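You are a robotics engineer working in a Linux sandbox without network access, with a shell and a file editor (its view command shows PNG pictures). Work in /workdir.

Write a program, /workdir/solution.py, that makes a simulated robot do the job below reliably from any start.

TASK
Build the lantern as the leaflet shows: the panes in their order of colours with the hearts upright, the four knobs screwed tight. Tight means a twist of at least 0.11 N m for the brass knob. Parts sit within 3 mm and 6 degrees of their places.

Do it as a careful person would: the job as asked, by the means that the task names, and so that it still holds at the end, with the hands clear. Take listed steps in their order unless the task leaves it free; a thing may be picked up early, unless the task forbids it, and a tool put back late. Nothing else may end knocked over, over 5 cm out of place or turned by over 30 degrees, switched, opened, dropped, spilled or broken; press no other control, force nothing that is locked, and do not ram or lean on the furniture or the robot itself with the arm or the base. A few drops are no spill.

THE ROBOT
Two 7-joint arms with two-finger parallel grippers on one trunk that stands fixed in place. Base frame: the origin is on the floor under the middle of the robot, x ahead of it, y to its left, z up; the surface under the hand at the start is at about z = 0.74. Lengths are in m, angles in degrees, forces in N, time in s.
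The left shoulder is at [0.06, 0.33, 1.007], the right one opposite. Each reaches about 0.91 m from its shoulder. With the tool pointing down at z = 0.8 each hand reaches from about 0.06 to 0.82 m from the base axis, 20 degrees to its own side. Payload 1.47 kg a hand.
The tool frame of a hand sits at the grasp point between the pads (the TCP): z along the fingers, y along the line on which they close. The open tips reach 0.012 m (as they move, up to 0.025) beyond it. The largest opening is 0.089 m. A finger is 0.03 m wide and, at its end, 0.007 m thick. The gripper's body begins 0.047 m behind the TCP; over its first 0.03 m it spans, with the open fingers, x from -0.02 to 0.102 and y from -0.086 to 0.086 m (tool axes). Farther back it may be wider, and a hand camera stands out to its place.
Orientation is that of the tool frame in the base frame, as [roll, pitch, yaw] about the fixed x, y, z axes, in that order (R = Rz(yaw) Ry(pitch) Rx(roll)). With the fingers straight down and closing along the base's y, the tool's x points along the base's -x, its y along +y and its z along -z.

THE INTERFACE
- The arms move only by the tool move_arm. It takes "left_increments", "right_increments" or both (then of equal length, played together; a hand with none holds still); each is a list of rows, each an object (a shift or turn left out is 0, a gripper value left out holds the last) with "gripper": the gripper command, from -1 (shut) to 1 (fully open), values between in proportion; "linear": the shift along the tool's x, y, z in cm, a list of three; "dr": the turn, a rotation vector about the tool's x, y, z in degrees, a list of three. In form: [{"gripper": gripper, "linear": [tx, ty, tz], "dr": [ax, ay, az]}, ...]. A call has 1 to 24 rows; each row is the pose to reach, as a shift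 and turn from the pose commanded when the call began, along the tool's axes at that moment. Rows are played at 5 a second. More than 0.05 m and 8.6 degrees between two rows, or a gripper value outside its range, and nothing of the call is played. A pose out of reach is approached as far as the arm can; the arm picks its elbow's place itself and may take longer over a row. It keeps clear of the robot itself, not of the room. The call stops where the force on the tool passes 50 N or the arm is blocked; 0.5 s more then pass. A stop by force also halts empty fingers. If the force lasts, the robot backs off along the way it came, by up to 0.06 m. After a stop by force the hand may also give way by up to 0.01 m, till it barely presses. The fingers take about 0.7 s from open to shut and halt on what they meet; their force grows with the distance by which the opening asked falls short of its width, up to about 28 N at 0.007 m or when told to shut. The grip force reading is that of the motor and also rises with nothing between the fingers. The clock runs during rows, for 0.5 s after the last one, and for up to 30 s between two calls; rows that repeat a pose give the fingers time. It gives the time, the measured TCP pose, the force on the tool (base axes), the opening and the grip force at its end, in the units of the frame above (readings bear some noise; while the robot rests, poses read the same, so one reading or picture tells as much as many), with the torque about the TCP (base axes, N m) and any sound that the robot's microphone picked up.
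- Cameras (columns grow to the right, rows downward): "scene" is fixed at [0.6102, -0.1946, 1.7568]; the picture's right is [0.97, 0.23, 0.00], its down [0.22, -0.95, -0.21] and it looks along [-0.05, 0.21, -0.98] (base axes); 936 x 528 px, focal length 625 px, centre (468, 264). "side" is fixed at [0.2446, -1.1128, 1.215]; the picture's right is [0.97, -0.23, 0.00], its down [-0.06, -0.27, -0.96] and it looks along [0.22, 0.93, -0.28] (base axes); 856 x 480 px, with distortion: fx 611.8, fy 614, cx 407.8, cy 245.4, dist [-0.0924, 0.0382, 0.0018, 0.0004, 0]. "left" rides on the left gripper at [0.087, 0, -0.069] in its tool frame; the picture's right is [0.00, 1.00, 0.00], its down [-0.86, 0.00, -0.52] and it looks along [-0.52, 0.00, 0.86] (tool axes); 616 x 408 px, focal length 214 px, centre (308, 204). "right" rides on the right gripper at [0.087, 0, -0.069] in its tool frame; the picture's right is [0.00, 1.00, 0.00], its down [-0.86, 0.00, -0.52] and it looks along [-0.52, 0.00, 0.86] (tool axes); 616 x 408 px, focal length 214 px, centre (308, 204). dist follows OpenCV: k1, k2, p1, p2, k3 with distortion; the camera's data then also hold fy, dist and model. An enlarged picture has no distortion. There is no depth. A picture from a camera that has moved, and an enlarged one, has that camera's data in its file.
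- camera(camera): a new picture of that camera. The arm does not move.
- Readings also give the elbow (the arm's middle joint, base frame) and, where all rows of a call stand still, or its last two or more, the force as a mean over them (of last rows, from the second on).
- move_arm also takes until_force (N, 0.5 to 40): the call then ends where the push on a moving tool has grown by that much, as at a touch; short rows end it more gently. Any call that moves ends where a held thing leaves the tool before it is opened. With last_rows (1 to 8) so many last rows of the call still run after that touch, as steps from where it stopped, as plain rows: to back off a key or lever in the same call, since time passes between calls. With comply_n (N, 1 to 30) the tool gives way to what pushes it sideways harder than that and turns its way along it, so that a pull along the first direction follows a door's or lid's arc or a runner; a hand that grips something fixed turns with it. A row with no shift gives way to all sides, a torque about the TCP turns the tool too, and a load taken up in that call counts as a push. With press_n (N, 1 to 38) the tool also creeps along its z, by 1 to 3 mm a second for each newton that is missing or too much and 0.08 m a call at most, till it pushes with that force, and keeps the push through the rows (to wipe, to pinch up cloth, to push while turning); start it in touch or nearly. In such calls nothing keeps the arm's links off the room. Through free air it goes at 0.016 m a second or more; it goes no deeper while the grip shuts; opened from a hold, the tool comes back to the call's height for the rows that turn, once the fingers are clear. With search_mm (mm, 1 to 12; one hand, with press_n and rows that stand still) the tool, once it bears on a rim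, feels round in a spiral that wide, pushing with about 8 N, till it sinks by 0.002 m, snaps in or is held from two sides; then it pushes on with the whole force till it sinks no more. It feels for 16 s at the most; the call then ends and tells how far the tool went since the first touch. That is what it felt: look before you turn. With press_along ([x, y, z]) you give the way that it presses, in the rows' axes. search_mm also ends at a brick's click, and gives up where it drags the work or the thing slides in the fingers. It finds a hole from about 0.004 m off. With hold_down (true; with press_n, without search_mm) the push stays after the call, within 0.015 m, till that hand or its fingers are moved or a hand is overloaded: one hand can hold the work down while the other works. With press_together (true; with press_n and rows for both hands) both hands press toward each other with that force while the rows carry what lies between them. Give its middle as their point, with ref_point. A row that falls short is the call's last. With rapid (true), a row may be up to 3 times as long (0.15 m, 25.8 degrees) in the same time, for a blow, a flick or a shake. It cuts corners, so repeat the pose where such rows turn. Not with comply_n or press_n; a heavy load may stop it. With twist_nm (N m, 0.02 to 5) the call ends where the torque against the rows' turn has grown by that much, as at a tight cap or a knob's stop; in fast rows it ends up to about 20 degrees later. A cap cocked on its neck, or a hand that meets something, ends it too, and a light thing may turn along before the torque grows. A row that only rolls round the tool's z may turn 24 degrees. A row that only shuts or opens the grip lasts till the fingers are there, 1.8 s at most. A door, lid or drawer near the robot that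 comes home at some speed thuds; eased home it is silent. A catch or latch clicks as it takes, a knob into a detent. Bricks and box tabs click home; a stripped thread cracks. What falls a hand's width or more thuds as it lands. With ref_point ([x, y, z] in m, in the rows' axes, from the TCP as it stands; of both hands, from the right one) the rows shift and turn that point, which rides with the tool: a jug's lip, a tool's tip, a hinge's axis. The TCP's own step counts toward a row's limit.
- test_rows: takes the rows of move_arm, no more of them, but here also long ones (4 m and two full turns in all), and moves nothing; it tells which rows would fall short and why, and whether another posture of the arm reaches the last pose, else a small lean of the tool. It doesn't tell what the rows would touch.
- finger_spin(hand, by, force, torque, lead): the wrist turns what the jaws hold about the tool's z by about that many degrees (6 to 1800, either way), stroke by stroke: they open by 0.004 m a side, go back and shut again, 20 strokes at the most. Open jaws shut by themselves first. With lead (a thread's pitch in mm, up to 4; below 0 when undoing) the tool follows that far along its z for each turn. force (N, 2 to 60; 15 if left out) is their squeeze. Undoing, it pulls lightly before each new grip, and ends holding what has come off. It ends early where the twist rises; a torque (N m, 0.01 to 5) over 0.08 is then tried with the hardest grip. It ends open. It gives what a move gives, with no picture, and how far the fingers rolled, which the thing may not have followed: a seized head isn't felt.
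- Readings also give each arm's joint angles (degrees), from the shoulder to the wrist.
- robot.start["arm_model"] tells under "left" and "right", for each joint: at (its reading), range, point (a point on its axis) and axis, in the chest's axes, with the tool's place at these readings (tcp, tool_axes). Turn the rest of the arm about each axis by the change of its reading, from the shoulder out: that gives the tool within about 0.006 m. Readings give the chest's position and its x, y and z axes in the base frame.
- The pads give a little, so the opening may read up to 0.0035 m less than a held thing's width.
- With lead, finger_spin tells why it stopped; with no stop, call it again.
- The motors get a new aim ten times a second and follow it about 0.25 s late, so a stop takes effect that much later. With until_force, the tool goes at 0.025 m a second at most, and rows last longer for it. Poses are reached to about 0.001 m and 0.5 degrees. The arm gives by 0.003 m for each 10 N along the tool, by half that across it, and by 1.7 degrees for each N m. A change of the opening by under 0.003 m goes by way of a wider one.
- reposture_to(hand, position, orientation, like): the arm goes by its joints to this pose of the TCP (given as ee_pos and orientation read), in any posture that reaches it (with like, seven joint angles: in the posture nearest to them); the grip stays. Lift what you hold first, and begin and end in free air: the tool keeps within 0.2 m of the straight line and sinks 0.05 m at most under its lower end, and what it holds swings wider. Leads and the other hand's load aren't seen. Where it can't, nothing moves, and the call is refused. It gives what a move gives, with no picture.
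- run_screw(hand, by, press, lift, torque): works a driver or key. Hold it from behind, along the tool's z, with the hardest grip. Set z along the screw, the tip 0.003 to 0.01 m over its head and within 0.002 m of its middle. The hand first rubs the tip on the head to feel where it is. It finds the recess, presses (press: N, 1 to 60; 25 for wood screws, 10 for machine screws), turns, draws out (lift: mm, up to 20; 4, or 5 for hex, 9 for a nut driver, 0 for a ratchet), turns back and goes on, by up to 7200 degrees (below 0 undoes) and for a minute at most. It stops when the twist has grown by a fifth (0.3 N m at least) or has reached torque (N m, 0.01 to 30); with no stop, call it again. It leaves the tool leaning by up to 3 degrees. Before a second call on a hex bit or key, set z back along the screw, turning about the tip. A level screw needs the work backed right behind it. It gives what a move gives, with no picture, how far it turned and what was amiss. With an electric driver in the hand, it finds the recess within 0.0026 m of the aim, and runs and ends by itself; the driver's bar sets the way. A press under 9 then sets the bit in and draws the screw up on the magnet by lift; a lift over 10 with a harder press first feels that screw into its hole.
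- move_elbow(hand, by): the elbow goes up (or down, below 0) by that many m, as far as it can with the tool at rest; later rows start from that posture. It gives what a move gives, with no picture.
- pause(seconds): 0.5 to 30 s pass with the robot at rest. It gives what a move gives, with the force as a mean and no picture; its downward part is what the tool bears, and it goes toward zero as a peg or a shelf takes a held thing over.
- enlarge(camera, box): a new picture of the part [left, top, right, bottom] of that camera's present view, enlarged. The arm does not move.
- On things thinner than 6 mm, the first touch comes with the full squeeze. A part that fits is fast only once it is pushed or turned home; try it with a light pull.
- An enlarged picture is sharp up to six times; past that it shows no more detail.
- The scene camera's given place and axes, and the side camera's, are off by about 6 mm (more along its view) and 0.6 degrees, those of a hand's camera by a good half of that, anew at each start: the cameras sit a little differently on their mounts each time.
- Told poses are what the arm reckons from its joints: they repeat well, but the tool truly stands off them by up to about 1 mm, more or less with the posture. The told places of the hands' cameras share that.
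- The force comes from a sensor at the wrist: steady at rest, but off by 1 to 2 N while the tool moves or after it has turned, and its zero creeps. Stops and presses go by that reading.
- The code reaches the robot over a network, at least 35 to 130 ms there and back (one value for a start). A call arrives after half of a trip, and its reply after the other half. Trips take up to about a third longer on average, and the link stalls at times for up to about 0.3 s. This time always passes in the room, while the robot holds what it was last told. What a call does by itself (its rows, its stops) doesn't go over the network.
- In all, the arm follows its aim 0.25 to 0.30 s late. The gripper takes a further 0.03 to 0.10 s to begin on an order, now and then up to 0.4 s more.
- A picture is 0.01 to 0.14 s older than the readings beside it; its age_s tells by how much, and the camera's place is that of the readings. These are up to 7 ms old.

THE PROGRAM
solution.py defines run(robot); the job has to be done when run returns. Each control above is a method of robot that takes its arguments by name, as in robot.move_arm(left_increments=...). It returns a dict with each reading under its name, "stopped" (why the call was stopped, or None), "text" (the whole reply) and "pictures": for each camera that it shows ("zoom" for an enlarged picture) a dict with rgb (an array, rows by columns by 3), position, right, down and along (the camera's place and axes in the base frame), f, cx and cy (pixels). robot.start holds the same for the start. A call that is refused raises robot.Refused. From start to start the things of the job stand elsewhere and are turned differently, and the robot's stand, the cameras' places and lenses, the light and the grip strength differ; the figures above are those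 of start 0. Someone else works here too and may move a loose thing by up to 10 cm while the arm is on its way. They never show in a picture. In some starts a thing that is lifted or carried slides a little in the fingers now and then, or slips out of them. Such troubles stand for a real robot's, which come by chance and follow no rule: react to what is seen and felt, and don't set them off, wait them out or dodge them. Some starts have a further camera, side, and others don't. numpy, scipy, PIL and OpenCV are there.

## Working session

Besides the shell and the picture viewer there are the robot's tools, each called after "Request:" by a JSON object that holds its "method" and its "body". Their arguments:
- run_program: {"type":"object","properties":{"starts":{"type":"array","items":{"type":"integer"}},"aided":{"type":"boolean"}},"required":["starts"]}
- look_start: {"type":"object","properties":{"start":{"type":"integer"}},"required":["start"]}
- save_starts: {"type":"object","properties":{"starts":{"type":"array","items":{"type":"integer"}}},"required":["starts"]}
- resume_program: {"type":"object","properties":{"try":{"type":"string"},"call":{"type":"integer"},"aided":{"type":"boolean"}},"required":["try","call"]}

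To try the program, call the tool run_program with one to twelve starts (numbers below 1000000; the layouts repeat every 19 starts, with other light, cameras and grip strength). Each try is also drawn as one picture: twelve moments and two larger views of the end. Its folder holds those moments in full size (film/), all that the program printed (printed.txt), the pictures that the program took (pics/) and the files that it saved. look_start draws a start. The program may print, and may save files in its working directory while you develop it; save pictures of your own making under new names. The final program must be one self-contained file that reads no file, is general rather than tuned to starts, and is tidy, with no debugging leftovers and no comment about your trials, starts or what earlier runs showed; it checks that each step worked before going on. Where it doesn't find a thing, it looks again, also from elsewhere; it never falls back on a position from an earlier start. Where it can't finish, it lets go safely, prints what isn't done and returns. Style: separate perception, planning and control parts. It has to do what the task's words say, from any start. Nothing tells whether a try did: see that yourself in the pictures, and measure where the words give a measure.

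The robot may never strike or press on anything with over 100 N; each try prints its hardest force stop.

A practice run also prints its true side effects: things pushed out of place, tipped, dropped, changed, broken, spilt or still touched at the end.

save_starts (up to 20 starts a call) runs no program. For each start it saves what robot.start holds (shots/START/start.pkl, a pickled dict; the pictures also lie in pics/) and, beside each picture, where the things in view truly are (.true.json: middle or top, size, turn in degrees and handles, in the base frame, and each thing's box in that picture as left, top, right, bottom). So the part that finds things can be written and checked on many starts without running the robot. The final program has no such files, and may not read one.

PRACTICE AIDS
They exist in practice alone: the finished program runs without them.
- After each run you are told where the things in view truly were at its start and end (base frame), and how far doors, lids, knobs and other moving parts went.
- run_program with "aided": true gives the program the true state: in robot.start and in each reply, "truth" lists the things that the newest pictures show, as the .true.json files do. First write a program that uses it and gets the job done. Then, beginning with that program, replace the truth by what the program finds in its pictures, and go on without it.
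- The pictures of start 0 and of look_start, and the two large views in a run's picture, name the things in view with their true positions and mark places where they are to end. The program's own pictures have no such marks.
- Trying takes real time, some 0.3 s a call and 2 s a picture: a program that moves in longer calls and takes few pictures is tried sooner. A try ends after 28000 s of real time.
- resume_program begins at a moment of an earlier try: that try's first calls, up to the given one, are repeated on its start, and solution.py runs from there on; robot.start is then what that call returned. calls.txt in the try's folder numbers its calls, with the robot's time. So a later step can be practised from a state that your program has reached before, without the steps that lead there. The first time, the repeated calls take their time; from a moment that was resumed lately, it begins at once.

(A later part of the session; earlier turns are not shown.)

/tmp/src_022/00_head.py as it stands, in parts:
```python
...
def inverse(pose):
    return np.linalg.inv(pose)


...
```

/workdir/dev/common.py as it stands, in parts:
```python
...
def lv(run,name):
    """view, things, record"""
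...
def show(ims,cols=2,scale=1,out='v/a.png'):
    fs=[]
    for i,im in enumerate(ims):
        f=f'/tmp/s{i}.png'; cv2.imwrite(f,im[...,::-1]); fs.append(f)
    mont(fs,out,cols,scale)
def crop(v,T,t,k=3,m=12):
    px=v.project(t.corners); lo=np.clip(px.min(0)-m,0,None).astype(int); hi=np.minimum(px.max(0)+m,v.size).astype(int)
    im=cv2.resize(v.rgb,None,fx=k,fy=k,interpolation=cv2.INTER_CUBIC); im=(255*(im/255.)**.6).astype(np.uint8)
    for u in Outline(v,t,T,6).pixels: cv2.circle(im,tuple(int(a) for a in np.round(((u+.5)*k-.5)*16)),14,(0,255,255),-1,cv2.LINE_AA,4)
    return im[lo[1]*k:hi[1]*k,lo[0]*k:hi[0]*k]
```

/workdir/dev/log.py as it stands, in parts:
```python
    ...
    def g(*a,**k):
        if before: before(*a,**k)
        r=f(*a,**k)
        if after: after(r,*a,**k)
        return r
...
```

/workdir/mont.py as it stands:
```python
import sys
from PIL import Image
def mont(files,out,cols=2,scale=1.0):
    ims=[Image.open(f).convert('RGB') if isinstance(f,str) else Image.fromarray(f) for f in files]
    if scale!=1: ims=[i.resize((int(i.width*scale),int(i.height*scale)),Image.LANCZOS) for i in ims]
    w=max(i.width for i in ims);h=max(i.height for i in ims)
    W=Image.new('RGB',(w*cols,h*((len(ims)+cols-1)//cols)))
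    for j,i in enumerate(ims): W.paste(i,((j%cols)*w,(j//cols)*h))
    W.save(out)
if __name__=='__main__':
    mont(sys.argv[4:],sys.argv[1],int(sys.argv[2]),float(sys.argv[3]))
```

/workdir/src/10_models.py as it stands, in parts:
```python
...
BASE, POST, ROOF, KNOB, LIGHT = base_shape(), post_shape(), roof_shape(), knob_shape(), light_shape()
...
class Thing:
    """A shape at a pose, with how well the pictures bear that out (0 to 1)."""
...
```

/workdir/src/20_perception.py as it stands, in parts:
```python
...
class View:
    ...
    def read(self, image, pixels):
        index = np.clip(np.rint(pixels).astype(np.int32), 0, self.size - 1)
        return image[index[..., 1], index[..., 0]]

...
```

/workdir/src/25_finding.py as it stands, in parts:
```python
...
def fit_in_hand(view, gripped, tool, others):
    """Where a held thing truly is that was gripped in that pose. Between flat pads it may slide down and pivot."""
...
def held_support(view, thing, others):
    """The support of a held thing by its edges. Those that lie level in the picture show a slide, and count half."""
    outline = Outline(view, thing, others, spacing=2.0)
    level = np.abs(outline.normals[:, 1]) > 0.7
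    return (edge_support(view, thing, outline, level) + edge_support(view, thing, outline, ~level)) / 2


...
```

```bash
cd /workdir; grep -n -B8 -A9 -E ' seat (1\.8|2\.6|3\.5|3\.9)' runs/023*/log.txt | cut -c10-170; grep -h -A2 -E 'took (left|right) knob' runs/02[23]*/log.txt | grep inhand | sed 's/.*inhand//' | awk '{print}' | tr -d '[]' | awk '{ if ($3>1.2||$3<-1.2) print }'; grep -h -A2 -E 'took (left|right) knob' runs/02[23]*/log.txt | grep -c inhand
```

```text
start393/log.txt-53- 231 #99   feel False off [-0.1 -0.  -0.5] F [0.1 0.5 0.1] w 38.1
start393/log.txt-54- 234 #101 took left post [528.3 180.2 752.0|0.1 -0.2 168.8] 0.00 cost 1.1 w 19.8 j3 1
start393/log.txt-55- 240 #103 inhand v024 d [ 0.1  0.  -0.9] [-0.1  0.2  0. ] 0.94
start393/log.txt-56- 240 #103 lantern v024 [-0.11 0.13 -0.00|0.09 0.05 0.16] 0.98 0.91 0.92 0.95
start393/log.txt-57- 244 #105   settle [0.  0.2 0.3]
start393/log.txt-58- 247 #106   feel False off [0.2 0.4 0.1] F [0.2 0.1 0.2] w 19.8
start393/log.txt-59- 252 #107   feel False off [ 0.1 -0.2 -0.7] F [ 0.   0.2 -0.2] w 19.8
start393/log.txt-60- 254 #108   feel True off [0.2 0.  8.9] F [ 0.3 -0.2  0.2] w 19.8
start393/log.txt:61: 254 #108 seat 2.6
start393/log.txt-62- 257 #110   feel True off [-0.1 -0.1  6.6] F [-0.3  0.1  0.5] w 19.8
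start393/log.txt-63- 257 #110 seat -0.3
start393/log.txt-64- 260 #113 lantern v025 [0.16 -0.16 -0.46|0.21 0.12 -0.19] 0.96 0.90 0.94 0.86 0.92
start393/log.txt-65- 260 #113 sits True v025 [-0.1 -0.1 -0.7] 0.92
start393/log.txt-66- 260 #113 ===== install tea light
start393/log.txt-67- 267 #116 refind v026 tea light [415.9 8.2 740.0|-0.1 -0.5 0.0] 0.94 [0.4 0.  0. ]
start393/log.txt-68- 276 #121   settle [-0.5 -0.7 -0.1]
start393/log.txt-69- 279 #122   feel False off [-0.1  0.3  0.9] F [ 0.1 -0.5  0. ] w 50.9
start393/log.txt-70- 282 #124 took left tea light [415.5 7.9 740.2|-0.5 -0.3 0.0] 0.00 cost 2.0 w 36.8 j3 14

start395/log.txt-39- 212 #100   feel False off [-0.6 -0.3  0.2] F [-0.3  0.1  0.1] w 38.0
start395/log.txt-40- 216 #102 took left post [571.8 223.1 752.1|0.2 -0.4 177.7] 0.00 cost 1.5 w 20.0 j3 13
start395/log.txt-41- 222 #105 inhand v021 d [-0.2 -0.  -1. ] [ 0.3  0.  -0.1] 0.84
start395/log.txt-42- 222 #105 lantern v021 [0.43 0.03 -0.15|0.01 0.00 -0.01] 0.91 0.00
start395/log.txt-43- 225 #106   settle [-0.1  0.2 -0. ]
start395/log.txt-44- 227 #107   feel False off [-0.1  0.1 -0.7] F [-0.1  0.  -0.3] w 20.0
start395/log.txt-45- 232 #108   feel False off [ 0.3  0.3 -0.1] F [ 0.   0.2 -0.2] w 20.0
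start395/log.txt-46- 234 #109   feel True off [ 0.5 -0.2 10.4] F [-0.1 -0.1  0.3] w 20.0
start395/log.txt:47: 234 #109 seat 3.5
start395/log.txt-48- 237 #111   feel True off [ 0.1 -0.3  7.3] F [0.  0.3 0.8] w 20.0
start395/log.txt-49- 237 #111 seat 0.4
start395/log.txt-50- 240 #114 lantern v022 [-0.07 -0.30 0.35|-0.00 -0.09 -0.48] 0.95 1.00 0.67
start395/log.txt-51- 240 #114 sits True v022 [-0.1  0.9 -0. ] 0.98
start395/log.txt-52- 240 #114 ===== install front right post
start395/log.txt-53- 246 #116 refind v023 post [512.7 284.1 751.4|-0.1 0.2 -92.0] 0.98 [-1.4 -1.2 -0.6]
start395/log.txt-54- 254 #119   settle [-0.2  0.3  0.1]
start395/log.txt-55- 257 #120   feel False off [0.2 0.  0.1] F [ 0.2 -0.1  0.1] w 38.4
start395/log.txt-56- 261 #122 took left post [513.4 284.8 752.4|0.0 -0.1 -92.0] 0.00 cost 1.1 w 20.0 j3 7

start397/log.txt-29- 148 #66   settle [ 0.  -0.1  0.4]
start397/log.txt-30- 150 #67   feel True off [0.3 0.3 4.5] F [-0.2  0.4 -0.2] w 19.9
start397/log.txt-31- 154 #70   settle [-0.1  0.  -0.3]
start397/log.txt-32- 155 #71   feel True off [-0.1 -0.2  4.7] F [-0.5  0.2 -0.1] w 19.9
start397/log.txt-33- 158 #73   settle [ 0.  -0.3  0.5]
start397/log.txt-34- 160 #74   feel False off [ 0.1 -0.6  0.7] F [-1.2 -0.6  0.1] w 19.9
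start397/log.txt-35- 165 #75   feel False off [ 0.5  0.1 -0. ] F [-0.2 -0.1 -0.4] w 19.9
start397/log.txt-36- 167 #76   feel True off [ 0.6  0.  10.8] F [ 0.4 -0.2  0.1] w 19.9
start397/log.txt:37: 167 #76 seat 3.9
start397/log.txt-38- 170 #78   feel True off [-0.1  0.2  7.9] F [0.3 0.3 0.2] w 19.9
start397/log.txt-39- 170 #78 seat 1.0
start397/log.txt-40- 172 #81 lantern v017 [0.95 -1.06 0.57|-0.02 0.00 0.76] 0.86 0.94 0.37
start397/log.txt-41- 172 #81 sits True v017 [-1.8  1.1 -0.9] 0.97
start397/log.txt-42- 172 #81 ===== install front right post
start397/log.txt-43- 176 #83 refind v018 post [552.6 130.3 750.7|-0.3 -0.4 -91.9] 0.96 [-0.4 -0.1 -1.3]
start397/log.txt-44- 184 #88   settle [ 0.4 -0.3 -0.2]
start397/log.txt-45- 187 #89   feel False off [-0.7  0.  -0.2] F [-0.1 -0.3 -0.1] w 37.9
start397/log.txt-46- 191 #91 took left post [553.0 130.1 752.5|0.1 0.0 -91.8] 0.00 cost 1.0 w 19.9 j3 15

start397/log.txt-80- 292 #147   settle [-0.6  0.2  0.1]
start397/log.txt-81- 294 #148   feel False off [-0.1 -0.1  0.4] F [0.1 0.1 0.1] w 51.1
start397/log.txt-82- 298 #150 took left tea light [440.5 129.2 740.0|-0.3 -0.1 -0.0] 0.00 cost 1.3 w 37.2 j3 2
start397/log.txt-83- 303 #152 inhand v028 d [-0.8 -0.1 -0.7] [ 0.  -0.1  0. ] 0.48
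start397/log.txt-84- 303 #152 lantern v028 [-0.17 0.35 -1.18|-0.05 -0.25 0.06] 0.81 0.86 0.76 0.80 0.71
start397/log.txt-85- 312 #155   settle [-0.1 -0.4 -0. ]
start397/log.txt-86- 315 #156   feel False off [-0.3  0.4  0.3] F [ 0.   0.3 -0.2] w 37.2
start397/log.txt-87- 316 #157   feel True off [-0.   0.1  9.1] F [ 0.2 -0.1  0.6] w 37.2
start397/log.txt:88: 316 #157 seat 1.8
start397/log.txt-89- 319 #160 lantern v029 [-0.29 0.00 -1.05|0.01 -0.22 0.03] 0.80 0.89 0.72 0.76 0.70 0.98
start397/log.txt-90- 319 #160 sits True v029 [0.  0.5 0.2] 0.97
start397/log.txt-91- 319 #160 ===== install blue pane
start397/log.txt-92- 332 #167 refind v030 blue pane [651.2 -189.5 749.3|0.2 -0.2 99.0] 0.94 [-0.1 -0.6 -0.7]
start397/log.txt-93- 337 #170   settle [-0.1 -0.2 -0. ]
start397/log.txt-94- 340 #171   feel False off [ 0.5 -0.  -0.1] F [ 0.1  0.1 -0.2] w 23.5
start397/log.txt-95- 344 #173 took right blue pane [650.2 -189.6 750.3|0.4 0.2 99.2] 0.00 cost 1.6 w 4.8 j3 5
start397/log.txt-96- 348 #175 inhand v032 d [-0.4 -0.5 -0.5] [ 0.2  0.  -0.6] 0.73
start397/log.txt-97- 348 #175 lantern v032 [-0.09 0.45 -0.73|-0.03 -0.02 0.58] 0.91 1.00 0.93 0.85 0.80 0.97
 v098 d -2.7 -0.1  2.8 -0.  0. -0. 0.59
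 v086 d -4.9 -0.3  4.6  0.  -0.1 -0.  0.62
 v093 d -3.5 -0.6  2.5  0.  -0.1  0.  0.58
103
```

```bash
cd /workdir; cat src/25_finding.py src/27_cameras.py
```

```text
# ======================================================================================================================
# Perception: finding the things
# ======================================================================================================================

WORK_AREA = (0.64, 0.08), (0.30, 0.54)
TABLE_DEPTH = 0.49
LIKELY, SURE = 0.45, 0.62
UNBOUND = (10 * MM, 10 * MM, 10 * MM, 10, 10, 10)


def table_outline(view):
    """The corners of the table top, from the front strip of what has its colour.

    Walls of that colour lie behind it, and the robot's grey foot is darker.
    """
    step = 4 * MM
    places = level_grid(*WORK_AREA, step, TABLE_Z)
    pixels = view.project(places)
    bare = (view.tint_at("table", pixels) > 0.5) & view.shows(pixels)
    bare = bare.reshape(len(np.unique(places[:, 0])), -1).astype(np.uint8)
    count, labels = cv2.connectedComponents(cv2.morphologyEx(bare, cv2.MORPH_OPEN, np.ones((4, 4), np.uint8)))
    labels = labels.ravel()
    sizes = np.bincount(labels, labels > 0, count)
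    levels = np.bincount(labels, view.read(view.rgb, pixels)[:, 1], count) / np.maximum(sizes, 1)
    chosen = ((sizes * step ** 2 > 0.004) & (levels > 0.6 * levels[sizes.argmax()]))[labels]
    if not chosen.any():
        raise Trouble("the table was not found")
    points = places[chosen, :2]
    hull = hull_of(points)
    sides = np.roll(hull, -1, 0) - hull
    along = -unit(sides[sides[:, 1].argmin()])
    back = np.array([along[1], -along[0]])
    front = (points @ back).min()
    right, left = np.percentile(points[points @ back < front + 0.15] @ along, (0, 100))
    corners = ((front, right), (front + TABLE_DEPTH, right), (front + TABLE_DEPTH, left), (front, left))
    return np.array([depth * back + width * along for depth, width in corners])


def footprint(thing):
    return hull_of(thing.corners[:, :2])


def table_places(outline, step, taken=()):
    places = level_grid(*WORK_AREA, step)
    places = places[depth_inside(outline, places) > -10 * MM]
    for thing in taken:
        places = places[depth_inside(footprint(thing), places) < 0]
    return places


def places_near(pose, radius, step):
    return level_grid(pose[:2, 3], (radius, radius), step)


def turned_like(thing, pose):
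    """The thing in that one of its like-looking turns which is nearest to the pose's."""
    off = bearing((thing.pose[:3, :3].T @ pose[:3, :3])[:, 0])
    turn = off - wrap(off, thing.shape.symmetry) if thing.shape.symmetry else off
    return Thing(thing.shape, thing.pose @ upright(0, 0, 0, turn), thing.support)


def best_of(things, least_support):
    best = max(things, key=lambda thing: thing.support, default=None)
    return best if best is not None and best.support >= least_support else None


def find_base_roughly(view, places, step, depth_doubt):
    """The base as a camera sees it whose own place is still in doubt, and so at a free height."""
    spreads = resting(BASE, depth_doubt, 0.5)
    found = search(view, BASE, standing(BASE), places, step, keep=3, spreads=spreads)
    sight = lambda thing: unit(thing.middle - view.eye)
    tries = [Thing(BASE, moved(thing.pose, share * depth_doubt * sight(thing))) for thing in found[:2]
             for share in (-1.5, -0.7, 0, 0.7, 1.5)]
    return best_of([fit([view], [thing], spreads)[0] for thing in tries], LIKELY)


def calibrate(views, sightings, mount_spreads, base, base_spread):
    """The change of a camera's mount, and the base on the table, that agree with the base as sighted in each view."""
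    spreads = np.array([*mount_spreads, base_spread, base_spread, 1000 * base_spread])
    base = upright(*base.pose[:2, 3], TABLE_Z, yaw_of(base.pose))
    targets = [view.project(turned_like(thing, base).corners) for view, thing in zip(views, sightings)]

    def stage(values):
        thing = Thing(BASE, moved(base, (*values[6:8], 0), (0, 0, values[8])))
        return [view.remounted(rigid(values[:3], values[3:6])) for view in views], [thing]

    def misses(scaled):
        shifted, (thing,) = stage(scaled * spreads)
        return np.concatenate([scaled, *((view.project(thing.corners) - target).ravel()
                                         for view, target in zip(shifted, targets))])

    values = least_squares(misses, np.zeros(len(spreads))).x * spreads
    values = values + adjust(lambda more: stage(values + more), spreads, reach=1.5 * MM)
    shifted, (thing,) = stage(values)
    thing.support = min(support(view, thing) for view in shifted)
    return rigid(values[:3], values[3:6]), thing


def find_leaflet(view, outline):
    slope = rigid(turn=(0, -LEAFLET_SLOPE, 0))
    stances = [stance @ slope for stance in standing(LEAFLET, np.arange(-30, 31, 2))]
    return best_of(search(view, LEAFLET, stances, table_places(outline, 6 * MM), 6 * MM, keep=3,
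                          spreads=resting(LEAFLET, 3 * MM, 1.0)), 0.3)


def find_standing(view, shape, places, step, others, count):
    """The likely places of the things of one shape that stand as they are kept, the likeliest first."""
    stances, spreads = standing(shape, np.arange(0, 90, 15) if shape is POST else None), resting(shape, 1.5 * MM)
    found = search(view, shape, stances, places, step, others, 2 + 3 * count, spreads)
    if shape in PANES.values():
        found = search_closely(view, found, others, spreads)
    if shape is POST:
        found = sorted((with_grooves([view], post, others) for post in distinct(found, 0.3, 8 * MM)),
                       key=lambda post: -post.support)
    return distinct(found, LIKELY, 20 * MM)


def with_grooves(views, post, others, spreads=resting(POST)):
    """The post, turned by quarter turns till its grooves are where the views show them."""
    def merit(thing):
        return sum(support(view, thing, others) + support(view, Thing(NOTCHES, thing.pose), others) for view in views)

    turns = [Thing(POST, post.pose @ upright(0, 0, 0, turn)) for turn in (0, 90, 180, 270)]
    return max((fit(views, [thing], spreads, others, reach=1.5 * MM)[0] for thing in turns), key=merit)


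def find_tumbled(view, shape, places, step, floor, others, keep):
    """Likely poses of a thing that may stand, lean or lie at about the floor's height, the likeliest first."""
    plain, stances = PLAIN.get(shape, shape), []
    tilts = (0, 15, 35, 55, 75, 90) if shape.symmetry else (0, 25, 90, 135, 180)
    for tilt, roll in itertools.product(tilts, (0, 45) if shape is POST else (0, 90)[:1 + (shape in PANES.values())]):
        tipping = rigid(turn=(tilt, 0, 0)) @ rigid(turn=(0, 0, roll) if shape is POST else (0, roll, 0))
        for yaw in range(0, 360 if tilt % 180 else plain.symmetry + 1, 8 if shape.symmetry else 20):
            if tilt < 60 or not roll:
                tipped = Thing(plain, upright(0, 0, 0, yaw) @ tipping)
                stances.append(moved(tipped.pose, (*-tipped.middle[:2], floor - tipped.heights.min())))
    found = search(view, plain, stances, places, step, others, keep, UNBOUND)
    if shape in PANES.values():
        found = search_closely(view, found, others, UNBOUND)
    return [Thing(shape, thing.pose, thing.support) for thing in found]


def pin_down(views, thing, others):
    """The thing in whatever pose the views agree on near its believed place; None if they show none."""
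    shape, options = thing.shape, []
    places, floor = level_grid(thing.middle, (28 * MM, 28 * MM), 4 * MM), max(thing.heights.min(), TABLE_Z + 6 * MM)
    starts = [thing]
    for view in views:
        starts += find_tumbled(view, shape, places, 4 * MM, floor, others, 8)
        starts += find_standing(view, shape, places, 4 * MM, others, 1)
    for start in starts:
        option = Thing(PLAIN.get(shape, shape), start.pose)
        for reach in (8 * MM, 4 * MM, 2 * MM):
            option = fit(views, [option], UNBOUND, others, upright(*option.middle), reach)[0]
        if option.heights.min() > TABLE_Z - 8 * MM:
            options.append(Thing(shape, option.pose, np.mean([support(view, option, others) for view in views])))
    best = best_of(options, 0.55)
    if best and shape.symmetry and not top_end_up(views, best):
        best = best.flipped()
    return with_grooves(views, best, others, np.array(UNBOUND) / 10) if best and shape is POST else best


def top_end_up(views, thing):
    """Whether the thing's z axis points to its top end. A pane's top is where the lobes of its heart are."""
    facings = {view: unit(view.eye - thing.middle) @ thing.pose[:3, 1] for view in views}
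    view = max(views, key=lambda view: abs(facings[view]))
    if thing.shape not in PANES.values() or abs(facings[view]) < 0.2 + 0.3 * abs(thing.pose[2, 2]):
        return thing.pose[2, 2] > 0

    def colours(points):
        face = math.copysign(PANE_THICKNESS / 2, facings[view])
        both = [(way * x * MM, face, z * MM) for x, z in points for way in (1, -1)]
        return unit(view.read(view.soft, view.project(apply(thing.pose, both))))

    lobes, heart = [(15, 60), (17, 57), (11, 63), (14, 62)], colours([(4, 46), (4, 54)]).mean(0)
    unlike = [np.linalg.norm(colours(points) - heart) for points in (lobes, [(x, 99 - z) for x, z in lobes])]
    return unlike[0] < unlike[1]


def rack_under(panes):
    middle = np.mean([pane.pose[:2, 3] for pane in panes], axis=0)
    return Thing(RACK, upright(*middle, TABLE_Z, yaw_of(panes[0].pose)))


def refind(view, thing, others, radius):
    """The thing, standing as it is believed to, within the radius of its believed place; None if it isn't there."""
    shape = thing.shape
    step = max(2 * MM, 4 * view.pixel_size(thing.middle), radius / 30)
    yaws = np.arange(0, 90, 15) if shape is POST else None
    stances = [upright(0, 0, thing.pose[2, 3], yaw_of(stance) + yaw_of(thing.pose)) for stance in standing(shape, yaws)]
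    spreads = resting(shape, MM, 1.0)
    found = search(view, shape, stances, places_near(thing.pose, radius, step), step, others, 4, spreads)
    found = fit([view], [thing], spreads, others, reach=4 * MM) + found[:2]
    if shape in PANES.values():
        found = search_closely(view, found, others, spreads)
    if shape is POST:
        found = [with_grooves([view], post, others, spreads) for post in found]
    best = best_of(found, SURE + 0.2 * shape.gloss)
    return best and turned_like(best, thing.pose)


def fit_lantern(view, lantern, others):
    """The lantern's parts, moved as one to where the view shows them; None if it doesn't show them near there."""
    for reach in (4 * MM, 10 * MM, 20 * MM):
        fitted = fit([view], lantern, resting(BASE, 0.7 * MM, 0.1), others, reach=reach)
        fitted = fit([view], fitted, resting(BASE, 0.3 * MM), others, reach=1.5 * MM)
        lengths = np.array([Outline(view, thing, [*fitted, *others]).weights.sum() for thing in fitted])
        if lengths @ [thing.support for thing in fitted] > SURE * (lengths.sum() + 10):
            return fitted
    return None


def find_lantern(view, lantern, places):
    """The lantern's parts, wherever on the table they now stand."""
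    fitted = fit_lantern(view, lantern, [])
    if not fitted:
        top = [thing for thing in lantern if thing.shape in (BASE, ROOF)][-1]
        stances = [at_height(stance, top.pose[2, 3]) for stance in standing(top.shape)]
        for option in search(view, top.shape, stances, places, 5 * MM, keep=6):
            motion = turned_like(option, top.pose).pose @ inverse(top.pose)
            fitted = fitted or fit_lantern(view, [thing.carried(motion) for thing in lantern], [])
    return on_table(fitted) if fitted else lantern


def on_table(lantern):
    """The lantern's parts without the view's error in height and tilt."""
    base = lantern[0].pose
    return [thing.carried(upright(*base[:2, 3], TABLE_Z, yaw_of(base)) @ inverse(base)) for thing in lantern]


def fit_in_hand(view, gripped, tool, others):
    """Where a held thing truly is that was gripped in that pose. Between flat pads it may slide down and pivot."""
    shape, pads = gripped.shape, tool @ rigid((0, 0, 15 * MM))
    shifts, play = ((-3, 0, 3), 1.3 * MM) if shape in PANES.values() else ((0,), 0.7 * MM)

    def tried(drop, shift, pivot=0):
        spreads = (play, 0.7 * MM, 2 * MM, 2.0 if shape is ROOF else 0.2, 3.0 if pivot else 0.5, 0.4 * bool(shape.symmetry))
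        start = pads @ rigid((shift * MM, 0, 0), (0, pivot, 0)) @ inverse(pads) @ raised(gripped.pose, -drop * MM)
        held = fit([view], [Thing(shape, start)], spreads, others, pads, 3.5 * MM)[0]
        change = inverse(gripped.pose) @ held.pose
        doubt = 0.04 * ramp(np.abs(change[:3, 3]), 2 * MM, 6 * MM).sum() + 0.15 * ramp(tilt_of(change), 1, 5)
        return held_support(view, held, others) - doubt, held

    drops = range(-4, 33, 4) if shape.corners[-1, 2] > 50 * MM else range(-3, 16, 3)
    rated = [tried(drop, shift) for drop in drops for shift in shifts]
    if max(merit for merit, _ in rated) < 0.42:
        rated += [tried(drop, 0, pivot) for drop in drops[1::2] for pivot in (-30, -20, -12, -5, 5, 12, 20, 30)]
    return max(rated, key=lambda option: option[0])[1]


def edge_support(view, thing, outline, part):
    """How well the view bears out a part of the thing's outline: 0 to 1."""
    trust = trace(view, outline, thing.shape, max(1.5, 0.5 * MM / view.pixel_size(thing.middle)))[1]
    return float(ramp(trust[part], 0.1, 0.7) @ outline.weights[part] / (outline.weights[part].sum() + 2))


def held_support(view, thing, others):
    """The support of a held thing by its edges. Those that lie level in the picture show a slide, and count half."""
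    outline = Outline(view, thing, others, spacing=2.0)
    level = np.abs(outline.normals[:, 1]) > 0.7
    return (edge_support(view, thing, outline, level) + edge_support(view, thing, outline, ~level)) / 2


def sits_in_place(view, part, others, felt):
    """Whether the view shows the part at its pose. If it wasn't felt to bear there, its top has to show clearly too."""
    seen = fit([view], [part], resting(part.shape, 2 * MM, 1.0), others)[0]
    off, outline = seen.middle - part.middle, Outline(view, seen, others, spacing=2.0)
    top = outline.points[:, 2] > (0.99 * part.shape.corners[-1, 2] if part.shape.blocks else 0)
    return (seen.support > SURE and abs(off[2]) < 2.3 * MM and np.linalg.norm(off[:2]) < 3 * MM
            and (felt or edge_support(view, seen, outline, top) > SURE))


def post_turn(view, post, others):
    """By how much a post is turned on its rod."""
    top, spreads = raised(post.pose, POST_HEIGHT), (0.6 * MM, 0.6 * MM, 0, 0.4, 0.4, 5)
    options = [fit([view], [Thing(POST, post.pose @ upright(0, 0, 0, turn))], spreads, others, top, 2 * MM)[0]
               for turn in (0, 8, -8, 18, -18, 30, -30)]
    return wrap(yaw_of((best_of(options, options[0].support + 0.08) or options[0]).pose) - yaw_of(post.pose))


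def find_grooves(view, lantern, pane_pose, others):
    """The upper ends of the bottoms of the two grooves for a pane at that pose, the one nearer the camera first."""
    ends = []
    for post in sorted((thing for thing in lantern if thing.shape is POST), key=lambda p: apart(p.pose, pane_pose))[:2]:
        top = raised(post.pose, POST_HEIGHT)
        rest = [thing for thing in [*lantern, *others] if thing is not post]
        seen = fit([view], [post], (0.6 * MM, 0.6 * MM, 0, 0.4, 0.4, 3), rest, top, 1.5 * MM)[0]
        bottoms = apply(seen.pose, [(6 * MM, 0, POST_HEIGHT), (0, 6 * MM, POST_HEIGHT)])
        ends.append(min(bottoms, key=lambda point: np.linalg.norm(point - pane_pose[:3, 3])))
    return sorted(ends, key=lambda point: np.linalg.norm(point - view.eye))
# ======================================================================================================================
# Perception: the cameras
# ======================================================================================================================

class SceneCamera:
    """The fixed camera over the table. mount is what has been learnt about the error of its told pose."""

    MOUNT_SPREADS = (6 * MM, 6 * MM, 15 * MM, 0.6, 0.6, 0.6)

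    def __init__(self, link):
        self.link, self.mount = link, np.eye(4)

    def view(self, times=3):
        """The work area, enlarged tile by tile."""
        whole = self.link.call("camera", camera="scene")["pictures"]["scene"]
        coarse = View(whole, told_pose(whole) @ self.mount)
        tile = coarse.size // times
        rgb = cv2.resize(whole["rgb"], None, fx=times, fy=times, interpolation=cv2.INTER_CUBIC)
        pixels = coarse.project(level_grid(*WORK_AREA, 20 * MM, TABLE_Z))
        for corner in np.unique(pixels[coarse.shows(pixels)] // tile, axis=0).astype(int) * tile:
            part = self.link.call("enlarge", camera="scene", box=[*corner.tolist(), *(corner + tile).tolist()])
            part = part["pictures"]["zoom"]
            scale = times * whole["f"] / part["f"]
            shift = [times * whole[key] - 0.5 - scale * (part[key] - 0.5) for key in ("cx", "cy")]
            cv2.warpAffine(part["rgb"], np.column_stack([scale * np.eye(2), shift]), rgb.shape[1::-1], rgb,
                           cv2.INTER_NEAREST, cv2.BORDER_TRANSPARENT)
        (left, top), (right, bottom) = (times * np.clip([pixels.min(0) - 30, pixels.max(0) + 30], 0, coarse.size)).astype(int)
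        return View({"rgb": rgb[top:bottom, left:right].copy(), "f": times * whole["f"], "cx": times * whole["cx"] - left,
                     "cy": times * whole["cy"] - top}, coarse.pose)


class HandCamera:
    """The camera on a hand. Its place is reckoned from the tool's reading, so that seen and commanded places agree."""

    MOUNT_SPREADS = (4 * MM, 4 * MM, 6 * MM, 0.4, 0.4, 0.4)

    def __init__(self, link, hand):
        self.link, self.hand = link, hand
        self.mount, self.white = np.eye(4), None
        self.whole = link.call("camera", camera=hand.side)["pictures"][hand.side]
        self.seat = inverse(hand.pose) @ told_pose(self.whole)

    def foreseen(self, tool, opening):
        """A view, good for its geometry alone, as it would be from that tool pose."""
        return View(self.whole, tool @ self.seat @ self.mount, np.ones(3), [Thing(gripper_shape(opening), tool)])

    def view(self, things=(), margin=0.0):
        """A new picture, enlarged to just show the things with that margin; the whole one if none are given."""
        if things:
            box = self.box_around(np.vstack([thing.corners for thing in things]), margin)
            picture = self.link.call("enlarge", camera=self.hand.side, box=box)["pictures"]["zoom"]
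        else:
            picture = self.link.call("camera", camera=self.hand.side)["pictures"][self.hand.side]
        pose, tool = told_pose(picture), self.hand.pose
        pose[:3, 3] = (tool @ self.seat)[:3, 3]
        return View(picture, pose @ self.mount, self.white, [Thing(gripper_shape(self.hand.opening + PAD_GIVE), tool)])

    def box_around(self, points, margin):
        view = self.foreseen(self.hand.pose, 0.0)
        spread_out = points[:, None] + [(*corner, 0) for corner in rectangle(margin, margin)]
        pixels = np.clip(view.project(spread_out).reshape(-1, 2), 0, view.size)
        size = view.size * np.clip((np.ptp(pixels, axis=0) / view.size).max(), 1 / 5, 1)
        corner = np.clip((pixels.min(0) + pixels.max(0) - size) / 2, 0, view.size - size)
        return np.rint([*corner, *(corner + size)]).astype(int).tolist()
```

```bash
cd /workdir; sed -n 275,300p runs/023_start396/log.txt | cut -c1-170; cat dev/common.py; sed -n 1,237p src/10_models.py | grep -n -i -A12 'KNOB =' | head -40
```

```text
 983 #494   feel False off [ 0.  -0.3  0.1] F [ 0.3 -0.1  0. ] w 38.0
 986 #496 took right knob [620.4 -157.3 740.1|0.4 0.1 -118.8] 0.00 cost 1.3 w 21.7 j3 14
 998 #500 inhand v098 d [-0.3  0.2  0.9] [-0.  0. -0.] 0.51
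 998 #500 lantern v098 [0.89 0.34 -0.21|0.03 0.06 0.03] 0.69 0.21 0.00 0.59 0.53 0.00 0.00 0.00 0.00 0.00 0.89 0.95 0.92 0.90
1002 #502   settle [ 0.1 -0.4  0.2]
1004 #503   feel True off [0.4 0.2 2.9] F [0.5 0.2 1. ] w 21.7
1009 #505 roll False 313 -> j7 -148 j3 11 [501.3  14.6 899.9] F [-0.9  1.7  1.1]
1014 #509 catches True F [-2.3 -0.3  0.9]
1016 #512 lantern v099 [-0.74 0.16 -0.06|-0.01 0.03 0.54] 0.00 0.07 0.00 0.00 0.00 0.00 0.00 0.00 0.00 0.00 0.99 0.44 0.64 0.92 0.68
1016 #512 sits True v099 [0.8 0.4 0. ] 0.89
1016 #512 ===== tighten back left knob
1033 #519   feel True off [0.3 1.  6. ] F [ 0.1 -0.6 -0.2] w 0.0
1036 #520 steady right [512.2 -97.8 892.2|52.5 -16.6 -107.5] [ 0.5  1.  -0.1] F [-1.2 -0.9  6.9]
1041 #524 lantern v100 [1.03 -0.11 -0.13|-0.08 -0.00 -0.44] 0.61 0.35 0.39 0.00 0.30 0.67 0.00 0.00 0.00 0.00 0.91 0.87 0.84 0.79 0.92
1041 #524 sits True v100 [-0.  -0.6  0.2] 0.88
1046 #527   settle [0.1 0.2 0. ]
1048 #528   feel False off [-0.2  0.2 -0.4] F [ 0.2 -0.1  0.2] w 38.0
1054 #531 roll False 328 -> j7 -147 j3 56 [586.9 -12.6 895.6] F [-3.1 -0.1 -1.1]
1066 #535 roll False 315 -> j7 -147 j3 55 [587.5 -12.5 895.6] F [ 0.8 -1.2 -3.2]
1078 #539 roll False 315 -> j7 -147 j3 54 [587.8 -12.5 895.5] F [ 0.4 -1.6 -3.2]
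1090 #543 roll False 315 -> j7 -147 j3 55 [587.2 -12.1 895.6] F [ 1.3 -0.2 -2.1]
1101 #547 roll False 315 -> j7 -148 j3 55 [588.5 -12.3 895.8] F [ 0.9  1.5 -1.5]
1111 #551 roll False 315 -> j7 -147 j3 54 [588.1 -12.4 896. ] F [ 0.7  1.7 -1.4]
1130 #555 STOP the twist at the wrist rose to the torque asked for
1130 #555 spin True 0.14 None [587.8 -12.1 896.4] j7 134
1140 #556 spin False 0.24 None [587.9 -11.7 896.5] j7 28
import sys,glob,pickle,time
sys.path.insert(0,'/workdir')
from mont import mont
for _f in sorted(glob.glob('/workdir/src/*.py')): exec(compile(open(_f).read(),_f,'exec'))
np.set_printoptions(precision=2,suppress=True,linewidth=200)
SH={'lantern base':BASE,'grooved post':POST,'roof frame':ROOF,'brass knob':KNOB,'battery tea light':LIGHT,**{c+' pane':s for c,s in PANES.items()}}
def truth_things(tr): return [Thing(SH[t['name']],upright(*t['centre'][:2],t['foot_top_z'][0],t['yaw'])) for t in tr if t['name'] in SH]
def loadrun(d):
    o=pickle.load(open(d+'/out.pkl','rb'))
    for k,v in o.items():
        if k not in('truth','start'): v['rgb']=cv2.imread(f'{d}/{k}.png')[...,::-1].copy()
    return o
def V_(P,white=None,change=np.eye(4)): return View(P,told_pose(P)@change,white,[Thing(gripper_shape(P["opening"]),P["tool"])] if "tool" in P else [])
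def mosaic(o):
    P=dict(o['scene']); P['rgb']=np.vstack([np.hstack([o[f't{i}{j}']['rgb'] for i in range(3)]) for j in range(3)]); P['f']*=3; P['cx']*=3; P['cy']*=3; return P
def draw(view,things,others=(),im=None):
    im=view.rgb.copy() if im is None else im
    for t in things:
        for u in Outline(view,t,[*things,*others]).pixels: cv2.circle(im,tuple(int(a) for a in np.round(u*16)),10,(0,255,255),-1,cv2.LINE_AA,4)
    return im
def err(t,T):
    c=[u for u in T if u.shape is t.shape]
    if not c: return None
    u=min(c,key=lambda u:apart(u.pose,t.pose)); return np.r_[(t.pose-u.pose)[:3,3]*1000,wrap(yaw_of(t.pose)-yaw_of(u.pose),t.shape.symmetry or 1e-9)].round(1)
import json
def truth_bench(s):
    T={}
    for f in glob.glob(f'shots/{s}/pics/*.true.json'):
        d=json.load(open(f)); d=d if isinstance(d,list) else d['things']
        for t in d: T[(t['name'],tuple(t['centre']))]=t
    A=truth_things(T.values()); b=Bench(); b.base=[t for t in A if t.shape is BASE][0]; b.base=turned_like(b.base,np.eye(4)); b.loose=[t for t in A if t.shape is not BASE]
    PP=[t for t in A if t.shape is POST]; r=[t for t in A if t.shape is ROOF][0]
    b.holders=[Thing(STAND,upright(*np.mean([x.pose[:2,3] for x in PP],0),.74,yaw_of(PP[0].pose))),rack_under([t for t in A if 'pane' in t.shape.name]),Thing(REST,at_height(r.pose,.74))]
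    return b
ALL={s.name:s for s in [BASE,POST,ROOF,KNOB,LIGHT,LEAFLET,STAND,RACK,REST,*PANES.values()]}
_VC={}
def lv(run,name):
    """view, things, record"""
    d=sorted(glob.glob(f'/workdir/runs/{run}*'))[0]
    if d not in _VC: _VC[d]=pickle.load(open(d+'/views.pkl','rb'))
    if isinstance(name,int): name='v%03d'%name
    r=_VC[d][name]; f=glob.glob(f'{d}/{name}.*')[0]
    P=dict(r['picture'],rgb=cv2.imread(f)[...,::-1].copy())
    v=View(P,r['pose'],r['white'],[Thing(gripper_shape(r['opening']+PAD_GIVE),r['tool'])] if r['side'] else [])
    v.cache['name']=name
    return v,[Thing(ALL[n],p) for n,p in r['things']],r
def lantern_of(T,r):
    i=[t.shape for t in T].index(BASE); return T[i:i+r['nl']]
def show(ims,cols=2,scale=1,out='v/a.png'):
    fs=[]
    for i,im in enumerate(ims):
        f=f'/tmp/s{i}.png'; cv2.imwrite(f,im[...,::-1]); fs.append(f)
    mont(fs,out,cols,scale)
def crop(v,T,t,k=3,m=12):
    px=v.project(t.corners); lo=np.clip(px.min(0)-m,0,None).astype(int); hi=np.minimum(px.max(0)+m,v.size).astype(int)
    im=cv2.resize(v.rgb,None,fx=k,fy=k,interpolation=cv2.INTER_CUBIC); im=(255*(im/255.)**.6).astype(np.uint8)
    for u in Outline(v,t,T,6).pixels: cv2.circle(im,tuple(int(a) for a in np.round(((u+.5)*k-.5)*16)),14,(0,255,255),-1,cv2.LINE_AA,4)
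    return im[lo[1]*k:hi[1]*k,lo[0]*k:hi[0]*k]
```

```bash
cd /workdir; grep -n -B2 -A8 'inhand v098 d \[-2.7' runs/02[23]*/log.txt | cut -c1-170; cat > /tmp/k.py <<'E'
exec(open('/workdir/dev/common.py').read())
ims=[]
for run,n in (('023_start396',74),('023_start396',86),('023_start396',93),('023_start396',98)):
    v,T,r=lv(run,n); g=Thing(KNOB,r['tool']@r['load'][1]); h=fit_in_hand(v,g,r['tool'],T)
    print(n,(inverse(r['tool'])@(h.pose-g.pose))[:3,3]*1000,h.support,held_support(v,h,T),held_support(v,g,T))
    ims.append(cv2.resize(crop(v,T,h,3,30),(480,480)))
show(ims,4)
E
python3 /tmp/k.py
```

```text
runs/022_start385/log.txt-264-1152 #532   feel False off [-0.3  0.1 -0.6] F [ 0.1 -0.1 -0.2] w 31.3
runs/022_start385/log.txt-265-1156 #534 took right knob [525.4 -268.8 747.7|-4.9 75.5 95.6] 0.00 cost 7.9 w 22.0 j3 6
runs/022_start385/log.txt:266:1160 #536 inhand v098 d [-2.7 -0.1  2.8] [-0.  0. -0.] 0.59
runs/022_start385/log.txt-267-1162 #537   settle [ 0.   0.3 -0.3]
runs/022_start385/log.txt-268-1164 #538   feel False off [ 0.1 -0.3 -0.5] F [-0.2 -0.1 -0.4] w 22.0
runs/022_start385/log.txt-269-1167 #539   feel True off [ 0.  -0.2  2.7] F [0.1 0.  0. ] w 22.0
runs/022_start385/log.txt-270-1171 #541 set_down [520.0 -240.0 740.1|-0.0 -0.0 91.1]
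runs/022_start385/log.txt-271-1179 #545 pin_down v099 v100 knob [520.0 -240.0 740.1|-0.0 -0.0 91.1] 0.00 -> knob [519.8 -239.4 740.4|0.7 -0.0 -39.7] 0.95 tilt 1
runs/022_start385/log.txt-272-1189 #547 refind v101 knob [519.9 -239.2 740.2|0.3 -0.1 -39.7] 0.97 [ 0.1  0.2 -0.2]
runs/022_start385/log.txt-273-1195 #550   settle [-0.3 -0.3  0.1]
runs/022_start385/log.txt-274-1197 #551   feel False off [-0.   0.1  0.4] F [ 0.  -0.1 -0.2] w 38.1
74 [-0.3   0.17 -0.46] 0.5922462942353607 0.5285604259074806 0.4587879158192153
86 [-4.88 -0.26  4.64] 0.6228440503493444 0.5576446672348656 0.32351653858687524
93 [-3.52 -0.58  2.55] 0.5760705109439949 0.5181983652628317 0.254017458116696
98 [-0.27  0.2   0.92] 0.5110710824530641 0.47443037035349056 0.42244950490497296
```

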